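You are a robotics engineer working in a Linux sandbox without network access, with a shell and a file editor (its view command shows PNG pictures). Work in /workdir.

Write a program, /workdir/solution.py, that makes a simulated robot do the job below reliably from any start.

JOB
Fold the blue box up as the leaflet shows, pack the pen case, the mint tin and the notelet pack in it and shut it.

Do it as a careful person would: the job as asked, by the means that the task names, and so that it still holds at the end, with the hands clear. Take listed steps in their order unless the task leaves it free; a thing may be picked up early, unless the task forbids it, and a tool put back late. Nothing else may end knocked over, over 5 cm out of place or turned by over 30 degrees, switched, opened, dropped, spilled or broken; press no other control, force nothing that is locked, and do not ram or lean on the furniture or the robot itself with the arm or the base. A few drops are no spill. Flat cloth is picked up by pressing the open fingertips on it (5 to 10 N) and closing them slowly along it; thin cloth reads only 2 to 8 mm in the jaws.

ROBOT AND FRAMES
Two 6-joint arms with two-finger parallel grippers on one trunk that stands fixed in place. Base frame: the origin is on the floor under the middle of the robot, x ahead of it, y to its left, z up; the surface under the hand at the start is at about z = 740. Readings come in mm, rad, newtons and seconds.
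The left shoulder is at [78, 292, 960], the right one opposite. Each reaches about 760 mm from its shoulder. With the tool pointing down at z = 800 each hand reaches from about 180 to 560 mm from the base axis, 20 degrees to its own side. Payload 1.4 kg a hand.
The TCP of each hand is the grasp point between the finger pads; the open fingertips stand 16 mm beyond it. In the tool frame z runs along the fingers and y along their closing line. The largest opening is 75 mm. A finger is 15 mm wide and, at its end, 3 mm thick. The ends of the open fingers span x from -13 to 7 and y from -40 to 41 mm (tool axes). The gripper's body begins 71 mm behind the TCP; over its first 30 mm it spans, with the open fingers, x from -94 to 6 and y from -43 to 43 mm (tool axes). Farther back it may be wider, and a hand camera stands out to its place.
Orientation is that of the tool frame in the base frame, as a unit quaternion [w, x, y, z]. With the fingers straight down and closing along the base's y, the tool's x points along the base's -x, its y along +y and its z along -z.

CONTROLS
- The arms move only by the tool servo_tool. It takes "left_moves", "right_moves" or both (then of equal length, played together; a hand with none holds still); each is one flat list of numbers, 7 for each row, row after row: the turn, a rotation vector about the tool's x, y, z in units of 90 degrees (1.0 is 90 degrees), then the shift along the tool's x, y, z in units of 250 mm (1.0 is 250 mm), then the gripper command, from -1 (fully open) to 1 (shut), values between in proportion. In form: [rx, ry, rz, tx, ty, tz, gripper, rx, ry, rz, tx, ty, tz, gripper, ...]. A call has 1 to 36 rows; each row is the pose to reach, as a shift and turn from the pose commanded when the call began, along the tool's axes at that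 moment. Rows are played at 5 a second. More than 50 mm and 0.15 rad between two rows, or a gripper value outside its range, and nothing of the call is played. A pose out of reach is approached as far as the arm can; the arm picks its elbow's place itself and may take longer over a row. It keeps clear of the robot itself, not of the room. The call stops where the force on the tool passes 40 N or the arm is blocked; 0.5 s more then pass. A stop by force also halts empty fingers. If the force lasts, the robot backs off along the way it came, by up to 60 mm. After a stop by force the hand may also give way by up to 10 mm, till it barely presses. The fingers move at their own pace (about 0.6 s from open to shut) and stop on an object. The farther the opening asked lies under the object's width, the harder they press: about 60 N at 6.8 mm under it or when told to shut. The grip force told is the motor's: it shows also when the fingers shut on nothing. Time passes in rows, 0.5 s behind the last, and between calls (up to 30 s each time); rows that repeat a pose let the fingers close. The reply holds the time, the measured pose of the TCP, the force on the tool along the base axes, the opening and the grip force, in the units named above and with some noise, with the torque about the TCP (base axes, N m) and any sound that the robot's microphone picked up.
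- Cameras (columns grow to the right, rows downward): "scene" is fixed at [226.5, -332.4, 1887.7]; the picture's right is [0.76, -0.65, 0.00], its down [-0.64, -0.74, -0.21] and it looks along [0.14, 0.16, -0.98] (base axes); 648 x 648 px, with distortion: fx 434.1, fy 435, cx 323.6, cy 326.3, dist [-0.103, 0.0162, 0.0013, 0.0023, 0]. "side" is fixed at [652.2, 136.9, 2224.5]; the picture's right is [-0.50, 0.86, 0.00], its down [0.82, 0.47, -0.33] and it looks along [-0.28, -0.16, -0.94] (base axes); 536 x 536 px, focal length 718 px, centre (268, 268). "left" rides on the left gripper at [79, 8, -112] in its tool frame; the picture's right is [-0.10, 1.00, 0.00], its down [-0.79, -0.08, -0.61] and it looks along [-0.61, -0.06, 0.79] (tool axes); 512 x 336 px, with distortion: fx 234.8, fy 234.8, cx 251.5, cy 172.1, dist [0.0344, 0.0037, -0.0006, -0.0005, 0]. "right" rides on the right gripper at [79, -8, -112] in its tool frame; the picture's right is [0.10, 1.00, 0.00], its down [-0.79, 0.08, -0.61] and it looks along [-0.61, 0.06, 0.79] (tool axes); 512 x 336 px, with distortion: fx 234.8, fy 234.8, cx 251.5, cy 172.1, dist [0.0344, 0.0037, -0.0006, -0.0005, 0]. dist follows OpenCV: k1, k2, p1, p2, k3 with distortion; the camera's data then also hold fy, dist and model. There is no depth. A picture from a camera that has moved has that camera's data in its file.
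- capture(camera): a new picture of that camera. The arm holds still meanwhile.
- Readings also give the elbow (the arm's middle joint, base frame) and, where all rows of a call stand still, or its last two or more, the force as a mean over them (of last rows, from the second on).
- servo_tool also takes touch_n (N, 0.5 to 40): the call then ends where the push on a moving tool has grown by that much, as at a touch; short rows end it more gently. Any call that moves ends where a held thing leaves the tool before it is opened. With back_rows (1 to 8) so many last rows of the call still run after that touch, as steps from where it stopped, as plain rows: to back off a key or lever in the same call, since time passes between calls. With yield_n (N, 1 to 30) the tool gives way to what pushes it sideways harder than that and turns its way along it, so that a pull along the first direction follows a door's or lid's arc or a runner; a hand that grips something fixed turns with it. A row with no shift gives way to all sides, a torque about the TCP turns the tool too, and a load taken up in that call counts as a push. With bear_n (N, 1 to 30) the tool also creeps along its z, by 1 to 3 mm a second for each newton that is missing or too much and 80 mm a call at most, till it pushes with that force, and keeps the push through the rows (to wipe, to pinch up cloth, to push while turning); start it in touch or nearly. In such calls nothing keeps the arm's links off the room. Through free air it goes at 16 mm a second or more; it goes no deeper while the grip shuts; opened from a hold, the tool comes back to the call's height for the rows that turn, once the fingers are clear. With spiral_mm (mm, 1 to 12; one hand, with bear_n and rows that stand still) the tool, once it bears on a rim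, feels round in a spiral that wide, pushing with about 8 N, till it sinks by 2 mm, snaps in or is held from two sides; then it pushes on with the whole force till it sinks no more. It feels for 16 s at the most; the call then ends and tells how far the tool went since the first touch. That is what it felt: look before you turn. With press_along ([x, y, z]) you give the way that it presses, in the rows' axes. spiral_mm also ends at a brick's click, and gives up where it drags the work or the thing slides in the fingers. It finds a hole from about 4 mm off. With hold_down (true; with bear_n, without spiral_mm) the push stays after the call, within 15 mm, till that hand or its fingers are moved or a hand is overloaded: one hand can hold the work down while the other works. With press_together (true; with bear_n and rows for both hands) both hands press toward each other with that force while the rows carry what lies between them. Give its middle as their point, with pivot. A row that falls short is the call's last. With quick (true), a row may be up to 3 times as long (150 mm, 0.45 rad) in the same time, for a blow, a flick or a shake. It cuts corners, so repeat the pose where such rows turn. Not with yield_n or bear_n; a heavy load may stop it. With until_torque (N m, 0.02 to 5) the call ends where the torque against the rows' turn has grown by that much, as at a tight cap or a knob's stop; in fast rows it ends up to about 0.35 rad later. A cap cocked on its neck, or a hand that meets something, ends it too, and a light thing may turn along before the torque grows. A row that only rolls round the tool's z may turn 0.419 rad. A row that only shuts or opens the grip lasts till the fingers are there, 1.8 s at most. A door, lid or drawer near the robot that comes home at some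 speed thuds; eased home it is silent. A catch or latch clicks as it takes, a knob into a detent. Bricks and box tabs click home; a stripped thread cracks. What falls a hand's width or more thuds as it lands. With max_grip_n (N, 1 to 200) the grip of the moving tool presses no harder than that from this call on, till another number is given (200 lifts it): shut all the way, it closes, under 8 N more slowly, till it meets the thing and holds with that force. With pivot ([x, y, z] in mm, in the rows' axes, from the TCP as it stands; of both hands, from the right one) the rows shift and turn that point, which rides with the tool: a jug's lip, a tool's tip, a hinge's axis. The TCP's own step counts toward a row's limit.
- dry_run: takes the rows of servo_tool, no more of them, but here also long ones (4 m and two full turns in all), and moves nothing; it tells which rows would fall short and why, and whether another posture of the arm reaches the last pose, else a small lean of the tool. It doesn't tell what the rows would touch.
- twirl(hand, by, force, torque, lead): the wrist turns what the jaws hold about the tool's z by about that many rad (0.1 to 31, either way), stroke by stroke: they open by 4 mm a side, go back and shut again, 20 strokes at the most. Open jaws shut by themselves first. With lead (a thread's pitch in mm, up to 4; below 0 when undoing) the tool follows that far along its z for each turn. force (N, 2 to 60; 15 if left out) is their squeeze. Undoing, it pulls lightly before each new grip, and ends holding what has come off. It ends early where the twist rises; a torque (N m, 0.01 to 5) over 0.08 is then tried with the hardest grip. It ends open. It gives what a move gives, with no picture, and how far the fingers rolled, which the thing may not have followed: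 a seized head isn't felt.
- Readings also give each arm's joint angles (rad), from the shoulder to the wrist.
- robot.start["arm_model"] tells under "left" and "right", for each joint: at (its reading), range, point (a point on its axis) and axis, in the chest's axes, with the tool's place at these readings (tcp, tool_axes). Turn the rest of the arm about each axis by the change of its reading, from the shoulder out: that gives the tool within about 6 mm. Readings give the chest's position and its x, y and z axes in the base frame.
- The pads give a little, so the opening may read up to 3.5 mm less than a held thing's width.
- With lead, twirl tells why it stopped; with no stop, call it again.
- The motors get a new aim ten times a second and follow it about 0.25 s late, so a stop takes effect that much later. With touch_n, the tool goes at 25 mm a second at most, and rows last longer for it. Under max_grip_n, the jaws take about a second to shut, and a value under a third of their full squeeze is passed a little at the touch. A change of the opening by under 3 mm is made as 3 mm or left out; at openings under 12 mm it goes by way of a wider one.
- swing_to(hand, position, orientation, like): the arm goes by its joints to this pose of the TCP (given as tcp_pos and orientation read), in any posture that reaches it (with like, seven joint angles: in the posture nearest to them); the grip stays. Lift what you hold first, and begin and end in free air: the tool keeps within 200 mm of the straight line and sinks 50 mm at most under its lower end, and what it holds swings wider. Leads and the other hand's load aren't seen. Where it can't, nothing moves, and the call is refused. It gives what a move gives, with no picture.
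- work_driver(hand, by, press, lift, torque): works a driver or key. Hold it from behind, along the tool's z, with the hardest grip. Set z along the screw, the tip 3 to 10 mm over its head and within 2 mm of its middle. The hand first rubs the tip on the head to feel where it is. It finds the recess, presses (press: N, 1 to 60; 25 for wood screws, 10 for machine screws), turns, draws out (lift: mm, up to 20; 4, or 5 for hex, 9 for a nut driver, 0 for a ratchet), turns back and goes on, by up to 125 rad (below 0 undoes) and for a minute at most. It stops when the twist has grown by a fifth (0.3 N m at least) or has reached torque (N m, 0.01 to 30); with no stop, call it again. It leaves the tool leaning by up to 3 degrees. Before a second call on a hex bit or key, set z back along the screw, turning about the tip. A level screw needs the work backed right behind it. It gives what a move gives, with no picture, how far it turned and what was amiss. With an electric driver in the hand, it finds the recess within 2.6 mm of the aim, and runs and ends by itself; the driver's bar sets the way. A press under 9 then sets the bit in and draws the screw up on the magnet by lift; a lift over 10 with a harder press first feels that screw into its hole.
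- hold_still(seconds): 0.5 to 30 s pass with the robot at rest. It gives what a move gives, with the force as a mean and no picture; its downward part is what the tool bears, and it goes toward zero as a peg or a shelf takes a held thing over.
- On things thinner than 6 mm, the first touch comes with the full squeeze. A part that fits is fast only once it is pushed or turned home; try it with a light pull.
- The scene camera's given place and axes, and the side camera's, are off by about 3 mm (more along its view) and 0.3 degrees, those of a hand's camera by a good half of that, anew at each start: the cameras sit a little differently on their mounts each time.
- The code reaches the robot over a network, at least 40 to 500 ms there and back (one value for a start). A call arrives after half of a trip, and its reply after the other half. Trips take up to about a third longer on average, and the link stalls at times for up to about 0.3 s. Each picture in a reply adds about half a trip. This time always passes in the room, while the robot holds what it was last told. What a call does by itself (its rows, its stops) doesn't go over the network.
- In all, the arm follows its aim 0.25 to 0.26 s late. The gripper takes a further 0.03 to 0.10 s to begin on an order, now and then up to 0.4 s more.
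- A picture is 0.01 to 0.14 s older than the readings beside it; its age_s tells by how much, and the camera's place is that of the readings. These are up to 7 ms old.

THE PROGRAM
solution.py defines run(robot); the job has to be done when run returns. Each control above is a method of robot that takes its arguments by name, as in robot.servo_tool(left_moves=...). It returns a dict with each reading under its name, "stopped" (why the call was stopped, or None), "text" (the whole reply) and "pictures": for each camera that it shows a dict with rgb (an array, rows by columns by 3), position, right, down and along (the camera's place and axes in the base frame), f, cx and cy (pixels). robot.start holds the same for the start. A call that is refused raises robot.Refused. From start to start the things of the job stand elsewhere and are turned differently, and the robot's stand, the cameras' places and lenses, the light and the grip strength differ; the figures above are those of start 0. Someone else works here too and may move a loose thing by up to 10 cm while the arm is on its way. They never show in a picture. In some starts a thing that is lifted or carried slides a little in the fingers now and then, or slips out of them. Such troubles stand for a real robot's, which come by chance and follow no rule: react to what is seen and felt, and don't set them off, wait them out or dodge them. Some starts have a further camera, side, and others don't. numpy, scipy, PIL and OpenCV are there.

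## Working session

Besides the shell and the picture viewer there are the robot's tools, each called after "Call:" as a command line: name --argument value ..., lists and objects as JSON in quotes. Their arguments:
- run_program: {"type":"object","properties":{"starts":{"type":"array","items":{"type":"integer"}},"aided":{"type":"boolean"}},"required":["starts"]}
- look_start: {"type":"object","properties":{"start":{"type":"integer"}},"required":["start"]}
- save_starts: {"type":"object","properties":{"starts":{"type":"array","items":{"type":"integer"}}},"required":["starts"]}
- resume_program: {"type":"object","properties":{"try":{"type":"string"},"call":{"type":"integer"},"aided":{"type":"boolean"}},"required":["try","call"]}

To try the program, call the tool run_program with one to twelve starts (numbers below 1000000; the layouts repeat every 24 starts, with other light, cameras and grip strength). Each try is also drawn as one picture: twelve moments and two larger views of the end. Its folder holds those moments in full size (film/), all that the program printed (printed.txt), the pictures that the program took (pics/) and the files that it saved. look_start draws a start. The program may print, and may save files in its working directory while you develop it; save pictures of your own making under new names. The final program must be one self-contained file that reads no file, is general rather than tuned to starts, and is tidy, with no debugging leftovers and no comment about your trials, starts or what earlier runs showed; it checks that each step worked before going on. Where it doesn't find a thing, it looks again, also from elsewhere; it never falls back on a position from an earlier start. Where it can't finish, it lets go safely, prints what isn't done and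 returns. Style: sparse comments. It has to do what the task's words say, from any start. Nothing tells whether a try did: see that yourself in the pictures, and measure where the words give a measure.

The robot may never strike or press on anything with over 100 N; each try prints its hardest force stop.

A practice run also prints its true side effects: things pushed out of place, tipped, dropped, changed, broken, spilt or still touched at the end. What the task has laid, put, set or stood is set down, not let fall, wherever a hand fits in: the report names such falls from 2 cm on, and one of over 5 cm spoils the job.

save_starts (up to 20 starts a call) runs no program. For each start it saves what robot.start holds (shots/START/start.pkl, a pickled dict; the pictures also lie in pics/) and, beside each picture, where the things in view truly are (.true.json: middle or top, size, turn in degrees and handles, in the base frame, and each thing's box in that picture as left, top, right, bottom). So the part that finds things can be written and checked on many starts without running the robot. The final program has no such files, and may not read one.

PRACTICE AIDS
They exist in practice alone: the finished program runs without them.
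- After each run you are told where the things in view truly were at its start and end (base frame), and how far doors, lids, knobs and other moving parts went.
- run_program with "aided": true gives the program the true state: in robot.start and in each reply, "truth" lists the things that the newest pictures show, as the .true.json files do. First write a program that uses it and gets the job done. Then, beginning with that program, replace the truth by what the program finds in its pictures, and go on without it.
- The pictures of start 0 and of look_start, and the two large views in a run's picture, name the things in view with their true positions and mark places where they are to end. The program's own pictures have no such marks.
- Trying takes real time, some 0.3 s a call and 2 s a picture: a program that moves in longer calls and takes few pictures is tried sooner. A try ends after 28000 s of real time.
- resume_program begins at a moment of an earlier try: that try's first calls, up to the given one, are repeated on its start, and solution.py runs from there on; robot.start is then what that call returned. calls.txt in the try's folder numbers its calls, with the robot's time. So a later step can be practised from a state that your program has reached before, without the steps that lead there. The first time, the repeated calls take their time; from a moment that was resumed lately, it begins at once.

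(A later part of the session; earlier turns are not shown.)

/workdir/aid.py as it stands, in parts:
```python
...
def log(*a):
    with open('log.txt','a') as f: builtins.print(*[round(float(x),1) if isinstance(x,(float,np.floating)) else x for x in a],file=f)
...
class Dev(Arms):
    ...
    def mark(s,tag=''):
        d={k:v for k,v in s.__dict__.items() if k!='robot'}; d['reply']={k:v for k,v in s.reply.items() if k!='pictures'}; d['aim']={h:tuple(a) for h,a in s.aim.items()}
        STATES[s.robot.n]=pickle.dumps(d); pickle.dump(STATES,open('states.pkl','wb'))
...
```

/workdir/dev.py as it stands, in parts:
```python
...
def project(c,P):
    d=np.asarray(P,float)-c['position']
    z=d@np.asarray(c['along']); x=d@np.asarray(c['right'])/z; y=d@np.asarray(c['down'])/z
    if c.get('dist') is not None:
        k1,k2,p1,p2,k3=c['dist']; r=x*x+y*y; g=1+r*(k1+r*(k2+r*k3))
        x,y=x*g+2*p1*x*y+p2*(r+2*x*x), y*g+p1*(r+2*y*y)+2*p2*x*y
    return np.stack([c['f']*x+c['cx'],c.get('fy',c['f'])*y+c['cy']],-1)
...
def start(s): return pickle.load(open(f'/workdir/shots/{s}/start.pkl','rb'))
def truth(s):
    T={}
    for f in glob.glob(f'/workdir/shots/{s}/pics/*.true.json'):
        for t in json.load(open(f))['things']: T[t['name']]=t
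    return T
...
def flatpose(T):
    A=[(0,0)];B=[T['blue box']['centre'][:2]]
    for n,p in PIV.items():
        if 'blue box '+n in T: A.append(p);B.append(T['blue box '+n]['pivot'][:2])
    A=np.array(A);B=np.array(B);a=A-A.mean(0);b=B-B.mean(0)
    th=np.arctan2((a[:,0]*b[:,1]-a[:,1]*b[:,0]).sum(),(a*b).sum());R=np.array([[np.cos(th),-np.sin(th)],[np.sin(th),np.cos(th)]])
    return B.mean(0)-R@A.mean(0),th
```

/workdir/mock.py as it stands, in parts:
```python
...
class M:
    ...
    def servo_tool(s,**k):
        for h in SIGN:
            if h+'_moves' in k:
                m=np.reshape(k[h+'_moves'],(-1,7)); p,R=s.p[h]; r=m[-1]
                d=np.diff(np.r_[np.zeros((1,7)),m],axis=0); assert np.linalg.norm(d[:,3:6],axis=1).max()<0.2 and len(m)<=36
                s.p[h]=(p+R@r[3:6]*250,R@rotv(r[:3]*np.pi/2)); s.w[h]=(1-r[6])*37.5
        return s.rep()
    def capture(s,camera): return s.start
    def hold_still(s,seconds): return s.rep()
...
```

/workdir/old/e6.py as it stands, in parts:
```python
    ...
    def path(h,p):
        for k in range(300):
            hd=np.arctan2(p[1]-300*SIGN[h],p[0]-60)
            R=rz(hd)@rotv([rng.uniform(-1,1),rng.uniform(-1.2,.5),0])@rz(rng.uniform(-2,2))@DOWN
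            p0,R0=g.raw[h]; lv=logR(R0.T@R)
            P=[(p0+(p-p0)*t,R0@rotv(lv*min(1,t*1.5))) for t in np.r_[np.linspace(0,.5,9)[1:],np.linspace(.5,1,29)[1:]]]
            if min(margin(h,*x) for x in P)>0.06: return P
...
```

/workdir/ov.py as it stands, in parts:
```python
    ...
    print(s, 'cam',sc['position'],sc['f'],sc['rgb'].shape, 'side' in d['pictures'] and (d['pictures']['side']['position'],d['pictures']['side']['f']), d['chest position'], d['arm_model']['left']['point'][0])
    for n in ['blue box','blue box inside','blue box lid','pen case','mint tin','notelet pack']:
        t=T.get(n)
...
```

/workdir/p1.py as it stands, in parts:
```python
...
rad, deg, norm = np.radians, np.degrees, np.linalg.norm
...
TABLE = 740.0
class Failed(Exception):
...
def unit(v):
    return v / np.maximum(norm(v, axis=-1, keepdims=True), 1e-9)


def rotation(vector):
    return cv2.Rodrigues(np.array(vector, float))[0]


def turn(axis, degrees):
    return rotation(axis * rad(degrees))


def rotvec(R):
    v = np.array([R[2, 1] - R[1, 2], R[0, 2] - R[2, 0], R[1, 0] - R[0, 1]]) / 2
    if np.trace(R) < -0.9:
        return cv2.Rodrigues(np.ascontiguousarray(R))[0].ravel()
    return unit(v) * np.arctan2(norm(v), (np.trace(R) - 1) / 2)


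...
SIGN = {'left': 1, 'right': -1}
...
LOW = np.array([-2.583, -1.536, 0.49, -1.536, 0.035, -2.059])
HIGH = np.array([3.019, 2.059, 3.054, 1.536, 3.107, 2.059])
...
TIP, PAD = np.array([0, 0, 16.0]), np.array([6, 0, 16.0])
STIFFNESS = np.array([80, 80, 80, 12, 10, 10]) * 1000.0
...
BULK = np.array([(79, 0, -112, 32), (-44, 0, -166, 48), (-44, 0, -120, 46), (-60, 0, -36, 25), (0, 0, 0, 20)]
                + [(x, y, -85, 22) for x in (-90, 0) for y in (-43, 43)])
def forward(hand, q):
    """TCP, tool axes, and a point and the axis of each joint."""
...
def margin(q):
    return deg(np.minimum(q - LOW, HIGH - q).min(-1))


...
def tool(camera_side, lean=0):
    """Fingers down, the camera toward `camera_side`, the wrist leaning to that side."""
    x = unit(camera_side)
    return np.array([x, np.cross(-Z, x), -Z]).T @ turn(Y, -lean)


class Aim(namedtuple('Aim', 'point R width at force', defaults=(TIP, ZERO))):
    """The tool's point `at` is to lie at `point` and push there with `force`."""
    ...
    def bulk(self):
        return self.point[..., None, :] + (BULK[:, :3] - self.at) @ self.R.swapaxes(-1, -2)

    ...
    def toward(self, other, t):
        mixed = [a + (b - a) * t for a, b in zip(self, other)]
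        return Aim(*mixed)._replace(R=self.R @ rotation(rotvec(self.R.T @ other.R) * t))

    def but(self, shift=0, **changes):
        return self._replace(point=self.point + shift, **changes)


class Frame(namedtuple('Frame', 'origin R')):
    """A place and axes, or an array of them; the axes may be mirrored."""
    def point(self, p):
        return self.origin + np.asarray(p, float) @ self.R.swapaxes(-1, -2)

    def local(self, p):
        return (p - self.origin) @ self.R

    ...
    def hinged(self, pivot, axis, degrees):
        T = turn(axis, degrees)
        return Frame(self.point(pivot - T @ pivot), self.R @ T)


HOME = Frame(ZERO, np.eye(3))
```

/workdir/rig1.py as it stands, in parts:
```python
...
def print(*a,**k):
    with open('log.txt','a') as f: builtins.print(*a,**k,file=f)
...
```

View /workdir/v/a.png

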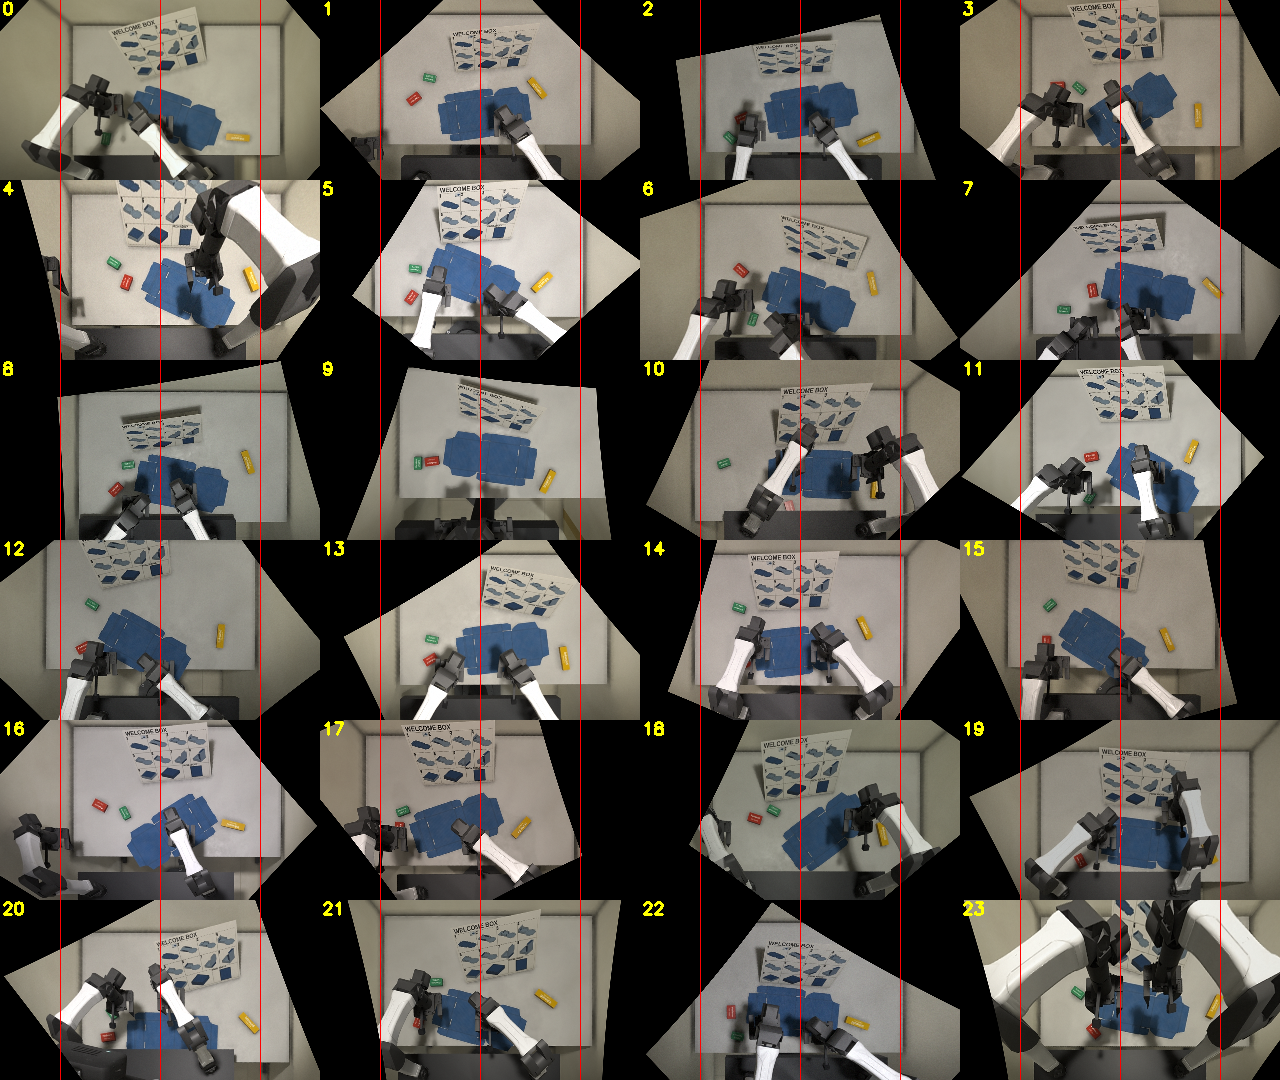

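```bash
cd /workdir
cat > p2.py <<'E'


# ---------------------------------------------------------------- the box

def across(*half):
    return list(half) + [(-u, v) for u, v in half[::-1]]


def panels():
    """name: (parent, a point of the crease, its axis, convex pieces), on the flat blank.

    x runs along the front wall toward the robot, y from the front wall to the lid.
    """
    table = {
        'base': (None, None, None, [across((96.5, -91.6), (96.5, 91.6))]),
        'front': ('base', (0, -91.6), -X, [across((96.8, -139.6), (96.8, -91.6))]),
        'top': ('front', (0, -139.6), -X, [across((94, -146.5), (94, -139.6))]),
        'inner': ('top', (0, -146.5), -X, [across((90.5, -193.3), (94, -146.5))]),
        'back': ('base', (0, 91.6), X, [across((96.5, 91.6), (96.5, 139.6))]),
        'lid': ('back', (0, 139.6), X, [across((92.1, 139.6), (92.1, 312.7))]),
        'flap': ('lid', (0, 312.7), X, [across((87, 312.7), (75, 352.7))])}
    for s in (1, -1):
        def piece(*corners):
            return [[(s * u, v) for u, v in corners]]
        table['inner'][3].extend(piece((36.5, -193.3), (37.5, -196.5), (69.5, -196.5), (70.5, -193.3)))
        table['side', s] = 'base', (s * 96.5, 0), -s * Y, piece((96.5, -88.3), (144.5, -88.3), (144.5, 88.3), (96.5, 88.3))
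        table['wing', s] = 'lid', (s * 92.1, 0), -s * Y, piece(
            (92.1, 147), (100, 148.5), (108, 154), (117, 164), (125, 177), (132, 190), (132, 291), (92.1, 306))
        for e, end in ((1, 143.7), (-1, 148.3)):
            table['ear', s, e] = ('side', s), (0, e * 88.3), e * X, piece(
                (99.6, e * 88.3), (99.6, e * end), (132.5, e * end), (142.8, e * (end - 19.5)), (142.8, e * 88.3))
    return table


PANELS = panels()
CARD = 3.0


def standing(x, y, yaw, mirror):
    flip = np.array([1, mirror, 1])
    return Frame(np.array([x, y, TABLE]) * flip, flip[:, None] * turn(Z, yaw))


def panel(box, name, angles):
    parent, crease, axis, _ = PANELS[name]
    if parent is None:
        return box
    frame = panel(box, parent, angles)
    return frame.hinged(np.array([*crease, CARD / 2]), axis, angles[name]) if name in angles else frame


def wireframe():
    """Corners of each panel, and samples of its edges as (corner, next corner, share of the way, piece)."""
    corners, samples, first = {}, [], 0
    for name, (*_, pieces) in PANELS.items():
        corners[name] = np.array([(u, v, z) for piece in pieces for z in (0, CARD) for u, v in piece])
        for piece in pieces:
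            n = len(piece)
            for face, k in product((0, n), range(n)):
                count = int(norm(np.subtract(piece[k], piece[k - 1])) / 3) + 1
                samples += [(first + face + k, first + face + (k - 1) % n, t, first) for t in np.linspace(0, 1, count + 1)]
            first += 2 * n
    a, b, share, piece = np.array(samples).T
    return corners, a.astype(int), b.astype(int), share[:, None], [np.flatnonzero(piece == p) for p in set(piece)]


CORNERS, EDGE_FROM, EDGE_TO, EDGE_SHARE, PIECES = wireframe()


def corners(box, angles):
    return np.concatenate([panel(box, name, angles).point(CORNERS[name]) for name in PANELS])


def along_edges(points):
    return points[EDGE_FROM] + (points[EDGE_TO] - points[EDGE_FROM]) * EDGE_SHARE


def drawn(pixels, shape, shown=None):
    mask = np.zeros(shape, np.uint8)
    for piece in PIECES:
        piece = piece if shown is None else piece[shown[piece]]
        if len(piece) > 2:
            cv2.fillConvexPoly(mask, cv2.convexHull(np.int32(pixels[piece] * 16)), 1, shift=4)
    return mask


# ---------------------------------------------------------------- pictures

ITEMS = {'pen case': ((140, 40), (17, 35)), 'mint tin': ((75, 45), (55, 90)), 'notelet pack': ((80, 50), (-9, 9))}
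ITEM_HEIGHT = 20
CELL = 2.5
MAP = np.stack(np.meshgrid(np.arange(0, 1100, CELL), np.arange(-750, 750, CELL), [TABLE]), -1)[:, :, 0]


def sample(image, pixels):
    return map_coordinates(image, [pixels[..., 1], pixels[..., 0]], order=1, mode='nearest')


def to_cells(points):
    return (points - MAP[0, 0])[..., :2] / CELL


def from_cells(cells):
    return MAP[0, 0] + np.append(cells, 0) * CELL


class View:
    """One picture, with the points where the blue card's outline shows against the table."""

    def __init__(self, camera, picture, joints=None):
        self.camera, self.joints = camera, joints
        self.rgb = cv2.GaussianBlur(np.float32(picture['rgb']), (0, 0), 0.8)
        self.focal = np.array([picture['f'], picture.get('fy', picture['f'])])
        self.centre = np.array([picture['cx'], picture['cy']])
        self.dist = np.array(picture.get('dist', np.zeros(5)), float)
        u, _, vt = np.linalg.svd(np.array([picture[axis] for axis in ('right', 'down', 'along')]).T)
        self.given = Frame(np.array(picture['position'], float), u @ vt)
        red, blue = self.rgb[..., 0], self.rgb[..., 2]
        self.blue = (blue - red) / (blue + red + 10)
        self.rays, self.outward = self.outline(red)

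    def outline(self, red):
        rings = cv2.findContours(np.uint8(self.blue > 0.14), cv2.RETR_EXTERNAL, cv2.CHAIN_APPROX_NONE)[0]
        p = np.concatenate([np.zeros((1, 2))] + [ring[::3, 0] for ring in rings if len(ring) > 30])
        n = unit(np.stack([sample(cv2.Sobel(red, -1, *order), p) for order in ((1, 0), (0, 1))], -1))
        outside, inside = sample(red, p + 4 * n), sample(red, p - 2 * n)
        clear = (outside > 1.9 * inside) & (outside > 50) & (p > 4).all(1) & (p + 5 < red.shape[::-1]).all(1)
        steps = np.arange(-3, 5.1, 0.5)
        rise = np.diff(sample(red, p[:, None] + n[:, None] * steps[:, None])).clip(1e-3) ** 3
        p = p + n * (rise @ (steps[1:] - 0.25) / rise.sum(1))[:, None]
        flat = cv2.undistortPoints(((p - self.centre) / self.focal)[:, None], np.eye(3), self.dist)[:, 0]
        return np.c_[flat, np.ones(len(p))][clear], n[clear]

    def frame(self, state):
        """Where the camera truly is, after the errors of its mount and of the arm that carries it."""
        error = state.get(('mount', self.camera), np.zeros(6))
        origin, R = self.given.point(error[:3]), self.given.R @ rotation(rad(error[3:]))
        if ('arm', self.camera) in state:
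            p0, R0 = forward(self.camera, self.joints)[:2]
            p1, R1 = forward(self.camera, self.joints + rad(state['arm', self.camera]))[:2]
            origin, R = p1 + R1 @ R0.T @ (origin - p0), R1 @ R0.T @ R
        return Frame(origin, R)

    def pixels(self, state, points):
        x, y, z = np.moveaxis(self.frame(state).local(points), -1, 0)
        x, y = x / z.clip(1), y / z.clip(1)
        k1, k2, p1, p2, k3 = self.dist
        r = x * x + y * y
        gain = 1 + r * (k1 + r * (k2 + r * k3)) + 2 * p1 * y + 2 * p2 * x
        pixels = np.stack([x * gain + p2 * r, y * gain + p1 * r], -1) * self.focal + self.centre
        return np.where(r[..., None] < 1.3 * norm(self.centre / self.focal) ** 2, pixels, -9)

    def from_above(self, state, image, height=0):
        return cv2.remap(np.float32(image), np.float32(self.pixels(state, MAP + height * Z)), None, cv2.INTER_LINEAR)

    def match(self, points):
        """For each outline point the nearest edge of the model's silhouette, and how far off it is."""
        places = along_edges(points)
        shown = places[:, 2] > 20
        pixels = places[:, :2] / places[:, 2:].clip(20) * self.focal + self.centre + 60
        size = np.array(self.blue.shape) + 120
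        mask = drawn(2 * pixels, 2 * size, shown)
        normal = unit(np.cross(points[EDGE_FROM], points[EDGE_TO])[:, :2])
        side = sample(mask, 2 * pixels - 2 * normal).astype(int) - sample(mask, 2 * pixels + 2 * normal)
        rim = np.flatnonzero(shown & (side != 0) & (pixels > 0).all(1) & (pixels < size[::-1]).all(1))
        if not len(rim):
            return np.zeros(len(self.rays), int), np.full(len(self.rays), 1e3)
        seen = self.rays[:, :2] * self.focal + self.centre + 60
        tree = cKDTree(np.c_[pixels, 12 * normal * side[:, None]][rim])
        nearest = rim[tree.query(np.c_[seen, 12 * self.outward])[1]]
        return nearest, norm(pixels[nearest] - seen, axis=1)

    def misfit(self, points, edges):
        lines = np.cross(points[EDGE_FROM[edges]], points[EDGE_TO[edges]])
        return (lines * self.rays).sum(1) / norm(lines[:, :2], axis=1).clip(1e-6) * self.focal[0]


def box_frame(state):
    return standing(*state['place'], state['mirror'])


def fit(state, views, spread, scales=(20, 14, 10, 7, 5, 4, 3, 2.5, 2, 2)):
    """Adjust the entries named in `spread` till the model's outline lies on the pictures' outlines.

    Returns the new state, and for each picture the distances of its outline points from the model.
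    """
    cuts = np.cumsum([np.size(s) for s in spread.values()])

    def changed(x):
        parts = zip(spread.items(), np.split(x, cuts[:-1]))
        return {**state, **{key: state.get(key, 0) + part.reshape(np.shape(s)) * s for (key, s), part in parts}}

    def seen(x):
        now = changed(x)
        points = corners(box_frame(now), now)
        return [view.frame(now).local(points) for view in views]

    def misfits(x):
        return np.concatenate([view.misfit(points, match[0]) for view, points, match in zip(views, seen(x), matches)])

    x = np.zeros(cuts[-1])
    for scale in scales:
        matches = [view.match(points) for view, points in zip(views, seen(x))]
        weight = np.concatenate([0.2 / scale / (1 + (off / (1.5 * scale)) ** 2) ** 2 for _, off in matches])
        r = misfits(x)
        J = np.array([misfits(x + step) - r for step in np.eye(len(x)) * 1e-3]) * 1e3
        x -= np.linalg.solve(J * weight @ J.T + np.eye(len(x)), J * weight @ r + x)
    return changed(x), [view.match(points)[1] for view, points in zip(views, seen(x))]


def search_box(state, view):
    """The box's place, looked for all over the table, and the share of it that shows blue there."""
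    score = np.where(view.blue > 0.14, 1, np.where(view.rgb[..., 0] > 80, -1, 0))
    score = view.from_above(state, score)[::2, ::2]
    eye = view.frame(state).origin - box_frame(state).origin
    shape, half, best = along_edges(corners(HOME, state)), 78, (-1, None)
    for yaw in range(0, 360, 4):
        points = shape @ standing(0, 0, yaw, state['mirror']).R.T
        points = eye + (points - eye) * eye[2] / (eye[2] - points[:, 2:])
        mask = drawn(points[:, :2] / (2 * CELL) + half, (2 * half + 1,) * 2)
        template = np.float32(2.0 * mask - cv2.dilate(mask, np.ones((7, 7))))
        _, share, _, cell = cv2.minMaxLoc(cv2.filter2D(score, -1, template / mask.sum(), borderType=cv2.BORDER_CONSTANT))
        if share > best[0]:
            x, y, _ = from_cells(2 * np.array(cell))
            best = share, np.array([x, y * state['mirror'], yaw])
    return best


def find_item(state, view, name):
    """The item's frame on the table (x along it) and how well its size agrees, or None."""
    size, (low, high) = ITEMS[name]
    hue, saturation, value = cv2.split(cv2.cvtColor(np.uint8(view.rgb), cv2.COLOR_RGB2HSV))
    colour = ((hue.astype(int) - low) % 180 <= high - low) & (saturation > (130 if low == 17 else 55)) & (value > 30)
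    colour = cv2.morphologyEx(np.uint8(colour), cv2.MORPH_OPEN, np.ones((3, 3)))
    footprint = np.uint8(np.minimum(*[view.from_above(state, colour, h) for h in (8, ITEM_HEIGHT)]) > 0.5)
    best = None
    for ring in cv2.findContours(cv2.morphologyEx(footprint, cv2.MORPH_CLOSE, np.ones((7, 7))),
                                 cv2.RETR_EXTERNAL, cv2.CHAIN_APPROX_NONE)[0]:
        centre, sides, angle = cv2.minAreaRect(ring)
        error = abs(np.sort(sides)[::-1] * CELL + 1 - size).max()
        if cv2.contourArea(ring) * CELL ** 2 > 400 and (best is None or error < best[1]):
            best = Frame(from_cells(centre), turn(Z, angle + 90 * (sides[0] < sides[1]))), error
    return best


def find_leaflet(state, view):
    """The middle of the leaflet's foot (x pointing behind it) and its half width, by its blue drawings."""
    blank = along_edges(corners(box_frame(state), state))
    ink = np.uint8(view.from_above(state, view.blue - np.median(view.blue[view.rgb[..., 0] > 80])) > 0.11)
    ink &= 1 - cv2.dilate(drawn(to_cells(blank), ink.shape), np.ones((9, 9)))
    points = MAP[(cv2.morphologyEx(ink, cv2.MORPH_OPEN, np.ones((5, 5))) > 0) & (MAP[..., 0] > blank[:, 0].mean() + 100)
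                 & (view.from_above(state, view.rgb[..., 2] - 0.9 * view.rgb[..., 1]) > 0)]
    if len(points) < 300:
        return Frame(X * (blank[:, 0].max() + 50), np.eye(3)), 600
    R = max((turn(Z, a) for a in range(-35, 36)), key=lambda R: (np.bincount(np.int32(points @ R[:, 0] / 8 + 99)) ** 2).sum())
    low, high = np.percentile(points @ R, [0.3, 99.7], axis=0)
    return Frame(R @ [low[0] - 15, (low[1] + high[1]) / 2, TABLE], R), (high[1] - low[1]) / 2 + 25


def find_table_edge(state, view):
    """The x of the table's near edge, or of whatever hides it."""
    grey = np.log(view.from_above(state, view.rgb[..., 0]) + 10)[abs(MAP[:, 0, 1]) < 450]
    x, step = MAP[0, 2:-2, 0], grey[:, 4:] - grey[:, :-4]
    middle = corners(box_frame(state), state)[:, 0].mean()
    sharp = ((step > 0.1) & (grey[:, :-4] > 2.4)).mean(0) > 0.33
    return x[sharp & (x < middle - 50)].max(initial=100) - CELL
E
cat > t1.py <<'E'
exec(open('p1.py').read()+open('p2.py').read())
import dev,time
ims=[]
for s in range(24):
    d=dev.start(s); T=dev.truth(s); c,th=dev.flatpose(T); t0=time.time()
    v=View('scene',d['pictures']['scene']); st={'mirror':1,'place':np.array([400,0,180.])}
    sh,st['place']=search_box(st,v); t1=time.time()
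    st,off=fit(st,[v],{'place':np.array([20,20,5])}); t2=time.time()
    L,hw=find_leaflet(st,v); e=find_table_edge(st,v); it=[]
    for n in ITEMS:
        r=find_item(st,v,n); it.append(r and (int(norm(r[0].origin[:2]-T[n]['centre'][:2])),int((deg(np.arctan2(r[0].R[1,0],r[0].R[0,0]))-T[n]['yaw']+90)%180-90),int(r[1])))
    print(s,'%.2f'%sh,np.round(st['place']-[*c,deg(th)%360],1),(off[0]<2.5).sum(),'edge',e,'leaf',L.origin[:2].round(),it,'t %.1f %.1f %.1f'%(t1-t0,t2-t1,time.time()-t2))
    im=np.uint8(v.from_above(st,v.rgb))[:,:,::-1].copy()
    cv2.polylines(im,[np.int32(to_cells(L.point([(100,-hw,0),(0,-hw,0),(0,hw,0),(100,hw,0)])))],False,(0,0,255),2); cv2.line(im,(int(e/CELL),0),(int(e/CELL),600),(0,255,0),1)
    im=cv2.resize(im.transpose(1,0,2)[::-1,::-1][70:-30,30:-30],None,fx=.55,fy=.55,interpolation=cv2.INTER_AREA); cv2.putText(im,str(s),(2,14),0,.55,(0,255,255),2);ims.append(im)
cv2.imwrite('v/a.png',np.vstack([np.hstack(ims[r*4:r*4+4]) for r in range(6)]))
E
python3 t1.py
```

```text
0 0.64 [-7.9  1.3  0.1] 125 edge 157.5 leaf [646. -44.] [(7, 0, 1), (9, 5, 5), None] t 0.7 0.1 0.3
1 0.85 [ 4.8  3.4 -0. ] 183 edge 220.0 leaf [664. -90.] [(6, 0, 2), (5, 0, 1), (6, -1, 5)] t 0.7 0.1 0.3
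2 0.96 [  9.  -10.1  -0.1] 226 edge 172.5 leaf [629.  24.] [(11, 0, 1), (14, 0, 1), (14, 0, 4)] t 0.7 0.1 0.3
3 0.63 [-3.8  2.8  0.2] 170 edge 210.0 leaf [712.   3.] [(3, 0, 2), (6, 0, 0), (10, -19, 10)] t 0.7 0.1 0.3
4 1.00 [ 3.5 -0.9  0. ] 171 edge 217.5 leaf [680. -12.] [(3, 0, 4), (2, 0, 0), (3, -1, 8)] t 0.7 0.1 0.3
5 0.71 [ 3.7  3.1 -0.1] 194 edge 267.5 leaf [717. -14.] [(5, 1, 0), (5, 0, 1), (4, -1, 4)] t 0.7 0.1 0.3
6 1.00 [-6.7 -1.1 -0.1] 160 edge 157.5 leaf [594. -88.] [(7, 0, 1), (5, 0, 0), (7, 0, 7)] t 0.7 0.1 0.3
7 1.02 [ 0.9 -2.6  0.1] 207 edge 165.0 leaf [633.   2.] [(5, 0, 1), (4, 0, 0), (2, 0, 5)] t 0.7 0.1 0.3
8 0.84 [ 1.4  8.5 -0.2] 179 edge 165.0 leaf [549. -30.] [(9, 0, 1), (7, 0, 1), (7, 0, 5)] t 0.7 0.1 0.3
9 1.10 [-4.2  5.2 -0.1] 261 edge 257.5 leaf [694. -66.] [(6, 0, 2), (6, 0, 1), (6, 0, 6)] t 0.7 0.1 0.3
10 0.58 [8.  4.5 0.1] 132 edge 182.5 leaf [ 579. -122.] [(18, 6, 38), (8, 0, 0), (16, 0, 13)] t 0.7 0.1 0.3
11 0.61 [-3.1 -4.7  0.3] 210 edge 207.5 leaf [713. -34.] [(3, 0, 1), (9, 0, 0), (7, 0, 4)] t 0.7 0.1 0.3
12 0.85 [-2.4  4.  -0.2] 140 edge 310.0 leaf [830. 164.] [(6, 0, 1), (3, 0, 0), (6, 0, 5)] t 0.7 0.1 0.3
13 0.87 [4.5 4.3 0.1] 174 edge 220.0 leaf [ 637. -244.] [(9, 0, 1), (5, 0, 1), (4, 0, 6)] t 0.7 0.1 0.3
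14 0.55 [ 0.7  2.3 -0.4] 152 edge 212.5 leaf [666.  36.] [(3, 0, 2), (1, 0, 2), (27, -53, 30)] t 0.7 0.1 0.3
15 0.79 [ 4.9 -0.9 -0.5] 160 edge 315.0 leaf [807. 155.] [(1, 0, 2), (6, 0, 0), (23, -89, 24)] t 0.7 0.1 0.3
16 0.70 [ 2.7 -2.2 -0. ] 168 edge 267.5 leaf [718. -64.] [(2, 0, 0), (5, 0, 1), (8, 0, 5)] t 0.7 0.1 0.3
17 0.87 [-0.7  6.4  0. ] 243 edge 212.5 leaf [700. 168.] [(6, 0, 1), (5, 0, 0), (26, -85, 24)] t 0.7 0.1 0.3
18 0.94 [ 1.7  0.1 -0.1] 205 edge 177.5 leaf [626. -48.] [(4, 0, 3), (1, 0, 0), (2, 0, 4)] t 0.7 0.1 0.3
19 0.85 [ 3.6 -1.7 -0. ] 107 edge 177.5 leaf [ 560. -104.] [(55, -49, 90), None, (4, 0, 7)] t 0.7 0.1 0.3
20 0.43 [-1.9 -5.4  0. ] 99 edge 190.0 leaf [ 567. -281.] [(3, 0, 0), None, (10, 0, 6)] t 0.7 0.1 0.3
21 0.49 [-21.9  12.1 -34. ] 41 edge 212.5 leaf [ 405. -183.] [(2, 0, 1), (3, -2, 1), (12, 0, 18)] t 0.7 0.1 0.3
22 0.67 [6.5 4.1 0.1] 154 edge 170.0 leaf [561. -14.] [(10, 0, 0), (8, 0, 2), (7, -2, 3)] t 0.7 0.1 0.3
23 0.80 [-5.9 -0.5 -0.1] 126 edge 207.5 leaf [ 649. -107.] [(6, 0, 6), (7, 0, 1), (6, 0, 8)] t 0.7 0.0 0.3
```

View /workdir/v/a.png

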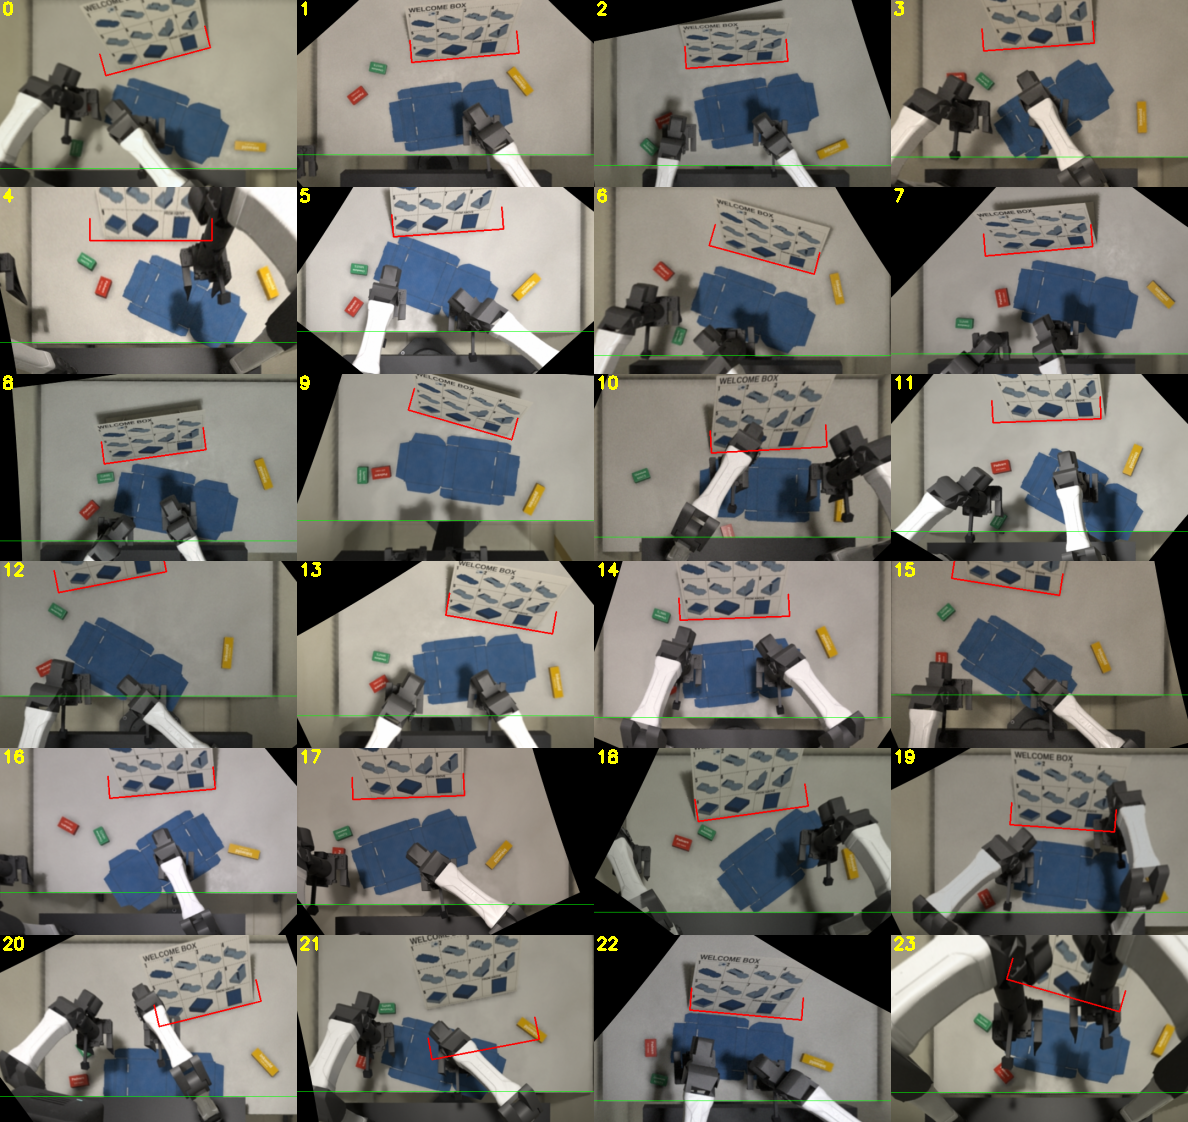

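```bash
cd /workdir && cat > p3.py <<'E'


# ---------------------------------------------------------------- moving

class Arms:
    def __init__(self, robot):
        self.robot, self.reply = robot, robot.start
        self.state = {('arm', hand): np.zeros(6) for hand in SIGN}
        self.sent, self.aim = {}, {}
        for hand in SIGN:
            self.adopt(hand, self.width(hand))

    def joints(self, hand):
        return np.delete(self.reply[hand + '_joint angles'], 2)

    def width(self, hand):
        return self.reply[hand + '_gripper_width']

    def pose(self, hand):
        return Frame(*forward(hand, self.joints(hand) + rad(self.state['arm', hand]))[:2])

    def lag(self, hand):
        return self.pose(hand).point(self.aim[hand].at) - self.aim[hand].point

    def adopt(self, hand, width):
        self.sent[hand] = self.joints(hand)
        self.aim[hand] = self.pose(hand).aim(TIP, np.eye(3), width, TIP)

    def command(self, hand, aim):
        """Joint angles that lie beyond the aim by as much as the soft joints give under its force."""
        q = aim.joints(hand)
        points, axes = forward(hand, q)[2:]
        return q + np.cross(axes, aim.point - points) @ aim.force / STIFFNESS - rad(self.state['arm', hand])

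    def rows(self, paths, step, swing):
        rows, now = [], {hand: self.aim[hand] for hand in paths}
        for k in range(max(map(len, paths.values()))):
            goal = {hand: path[min(k, len(path) - 1)] for hand, path in paths.items()}
            count = 1
            for hand, b in goal.items():
                a = now[hand]
                poses = [forward(hand, self.command(hand, a.toward(b, t)))[:2] for t in np.linspace(0, 1, 5)]
                for (p0, R0), (p1, R1) in zip(poses, poses[1:]):
                    count = max(count, norm(p1 - p0) * 4 / 40, norm(rotvec(R0.T @ R1)) * 4 / 0.125)
                count = max(count, norm(b.point - a.point - a.R @ (b.at - a.at)) / step,
                            deg(norm(rotvec(a.R.T @ b.R))) / swing)
            count = int(np.ceil(count))
            rows += [{hand: now[hand].toward(goal[hand], i / count) for hand in paths} for i in range(1, count + 1)]
            now = goal
        return rows

    def move(self, paths, step=45, swing=8, rest=0, **options):
        """Play {hand: [Aim, ...]}; tell whether all of it was played."""
        rows = self.rows(paths, step, swing)
        rows += rows[-1:] * rest
        if min(margin(aim.joints(hand)) for row in rows for hand, aim in row.items()) < -6:
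            raise Failed('a pose is out of reach')
        for first in range(0, len(rows), 36):
            moves = {}
            for hand in paths:
                start, flat = Frame(*forward(hand, self.sent[hand])[:2]), []
                for row in rows[first:first + 36]:
                    self.aim[hand], self.sent[hand] = row[hand], self.command(hand, row[hand]).clip(LOW + 0.01, HIGH - 0.01)
                    p, R = forward(hand, self.sent[hand])[:2]
                    grip = np.clip(1 - row[hand].width / 37.5, -1, 1)
                    flat += [*rotvec(start.R.T @ R) / (np.pi / 2), *start.local(p) / 250, grip]
                moves[hand + '_moves'] = [float(value) for value in flat]
            self.reply = self.robot.servo_tool(**moves, **options)
            if self.reply['stopped'] or 'out of reach' in self.reply['text']:
                for hand in SIGN if self.reply['stopped'] else paths:
                    self.adopt(hand, self.aim[hand].width)
                return False
        return True

    def go(self, hand, *aims, **options):
        return self.move({hand: aims}, **options)

    def wait(self, seconds):
        self.reply = self.robot.hold_still(seconds=seconds)

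    def route(self, hand, aim):
        """A straight way for the fingertips, the wrist turning as its joints allow."""
        now = self.aim[hand]
        qa, qb = now.joints(hand), aim.joints(hand)
        count = int(abs(qb - qa).max() / 0.5) + 1
        return [now.toward(aim, t).but(R=forward(hand, qa + (qb - qa) * t)[1]) for t in np.arange(1, count) / count] + [aim]

    def travel(self, hand, aim, **options):
        return self.go(hand, *self.route(hand, aim), **options)

    def park(self, *hands):
        self.move({hand: self.route(hand, Aim(np.array([250, 330 * SIGN[hand], 950]), tool(-X), 75)) for hand in hands})

    def view(self, camera):
        picture = self.robot.capture(camera=camera)['pictures'][camera]
        return View(camera, picture, self.joints(camera) if camera in SIGN else None)
E
cat > p4.py <<'E'


# ---------------------------------------------------------------- the job

SIDEWAYS = 520
PLACE = np.array([20, 20, 5])


class Job(Arms):
    def room(self, points, radius=0):
        """How far points keep from the leaflet, which leans back, and from the ends of the table."""
        x, y, z = np.moveaxis(self.leaflet.local(points), -1, 0)
        gap = np.maximum(0.87 * -x + 0.45 * z, abs(y) - self.leaflet_width)
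        return (np.minimum(gap, SIDEWAYS + 20 - abs(points[..., 1])) - radius).min(-1)

    def ease(self, hand, *aims):
        return np.min([np.minimum(aim.ease(hand), self.room(aim.bulk(), BULK[:, 3]) / 2) for aim in aims], 0)

    @property
    def box(self):
        return box_frame(self.state)

    def survey(self):
        self.park(*SIGN)
        view = self.view('scene')
        self.state.update(mirror=1, place=np.array([400, 0, 180]))
        share, (x, y, yaw) = search_box(self.state, view)
        mirror = 1 if 90 < yaw < 270 else -1
        self.state.update(mirror=mirror, place=np.array([x, y * mirror, yaw if mirror > 0 else (180 - yaw) % 360]))
        self.front, self.back = ('left', 'right')[::mirror]
        self.state = fit(self.state, [view], {'place': PLACE})[0]
        self.leaflet, self.leaflet_width = find_leaflet(self.state, view)
        self.edge = find_table_edge(self.state, view)
        return view

    def lookouts(self, hand, count):
        """Unlike postures from which the hand's camera sees the blank's outline."""
        aims = []
        for side, lean, tilt, u, v, distance in product(range(0, 360, 45), (5, 30), (-25, 0, 25), (-70, 70),
                                                        (-140, 0, 140, 280), (110, 190)):
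            R = turn(Z, side) @ turn(X, tilt) @ tool(X, lean)
            sight = R @ [-0.5, 0, 0.87]
            if sight[2] < -0.85:
                aims.append(self.box.aim([u, v, 0] - distance * sight, R, 75, TIP))
        batch = Aim(np.array([aim.point for aim in aims]), np.array([aim.R for aim in aims]), 75)
        good = np.flatnonzero((self.ease(hand, batch) > 14) & (batch.bulk()[..., 1] * SIGN[hand] > -150).all(1))
        q, chosen = batch.joints(hand)[good] * [3, 3, 2, 1, 1, 0.7], [0]
        for _ in range(count):
            chosen.append(norm(q[:, None] - q[chosen[1:] or chosen], axis=2).min(1).argmax())
        return [aims[good[k]] for k in sorted(chosen[1:], key=lambda k: q[k, 5])]

    def calibrate(self, overview):
        """Learn the errors of the joints' readings and of the cameras' mounts from views of the flat blank."""
        views, spread = [overview], {'place': PLACE, ('mount', 'scene'): np.array([3, 3, 6, 0.3, 0.3, 0.3])}
        for hand in SIGN:
            spread['arm', hand] = np.array([1, 1.5, 2, 2.5, 2.5, 3])
            spread['mount', hand] = np.array([1.2, 1.2, 1.2, 0.2, 0.2, 0.2])
            for aim in self.lookouts(hand, 7):
                self.travel(hand, aim)
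                views.append(self.view(hand))
            self.park(hand)
        self.state, off = fit(self.state, views, spread)
        return off
E
cat > dv.py <<'E'

import pickle, builtins, os, glob, traceback
np.set_printoptions(precision=1,suppress=True,linewidth=200)
def log(*a):
    with open('log.txt','a') as f: builtins.print(*[round(float(x),1) if isinstance(x,(float,np.floating)) else x for x in a],file=f)
def run(robot):
    D={'pics':[],'moves':[]}
    class J(Job):
        def view(s,c):
            p=s.robot.capture(camera=c)['pictures'][c]; j=s.joints(c) if c in SIGN else None; D['pics'].append((c,p,j)); return View(c,p,j)
        def move(s,paths,**k):
            rows=s.rows(paths,45,8); Q={h:[s.sent[h]]+[s.command(h,r[h]) for r in rows] for h in paths}
            ok=Job.move(s,paths,**k)
            if not ok: log(s.reply['text'][:300])
            else: D['moves']+=[(h,np.array(Q[h]),s.joints(h)) for h in paths]
            return ok
    j=J(robot)
    try: off=j.calibrate(j.survey()); log(j.state); log([(int((o<3).sum()),int((o<25).sum())) for o in off])
    finally: pickle.dump(D,open('data.pkl','wb'))
E
cat p1.py p2.py p3.py p4.py dv.py > solution.py
```

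```text
(no output)
```

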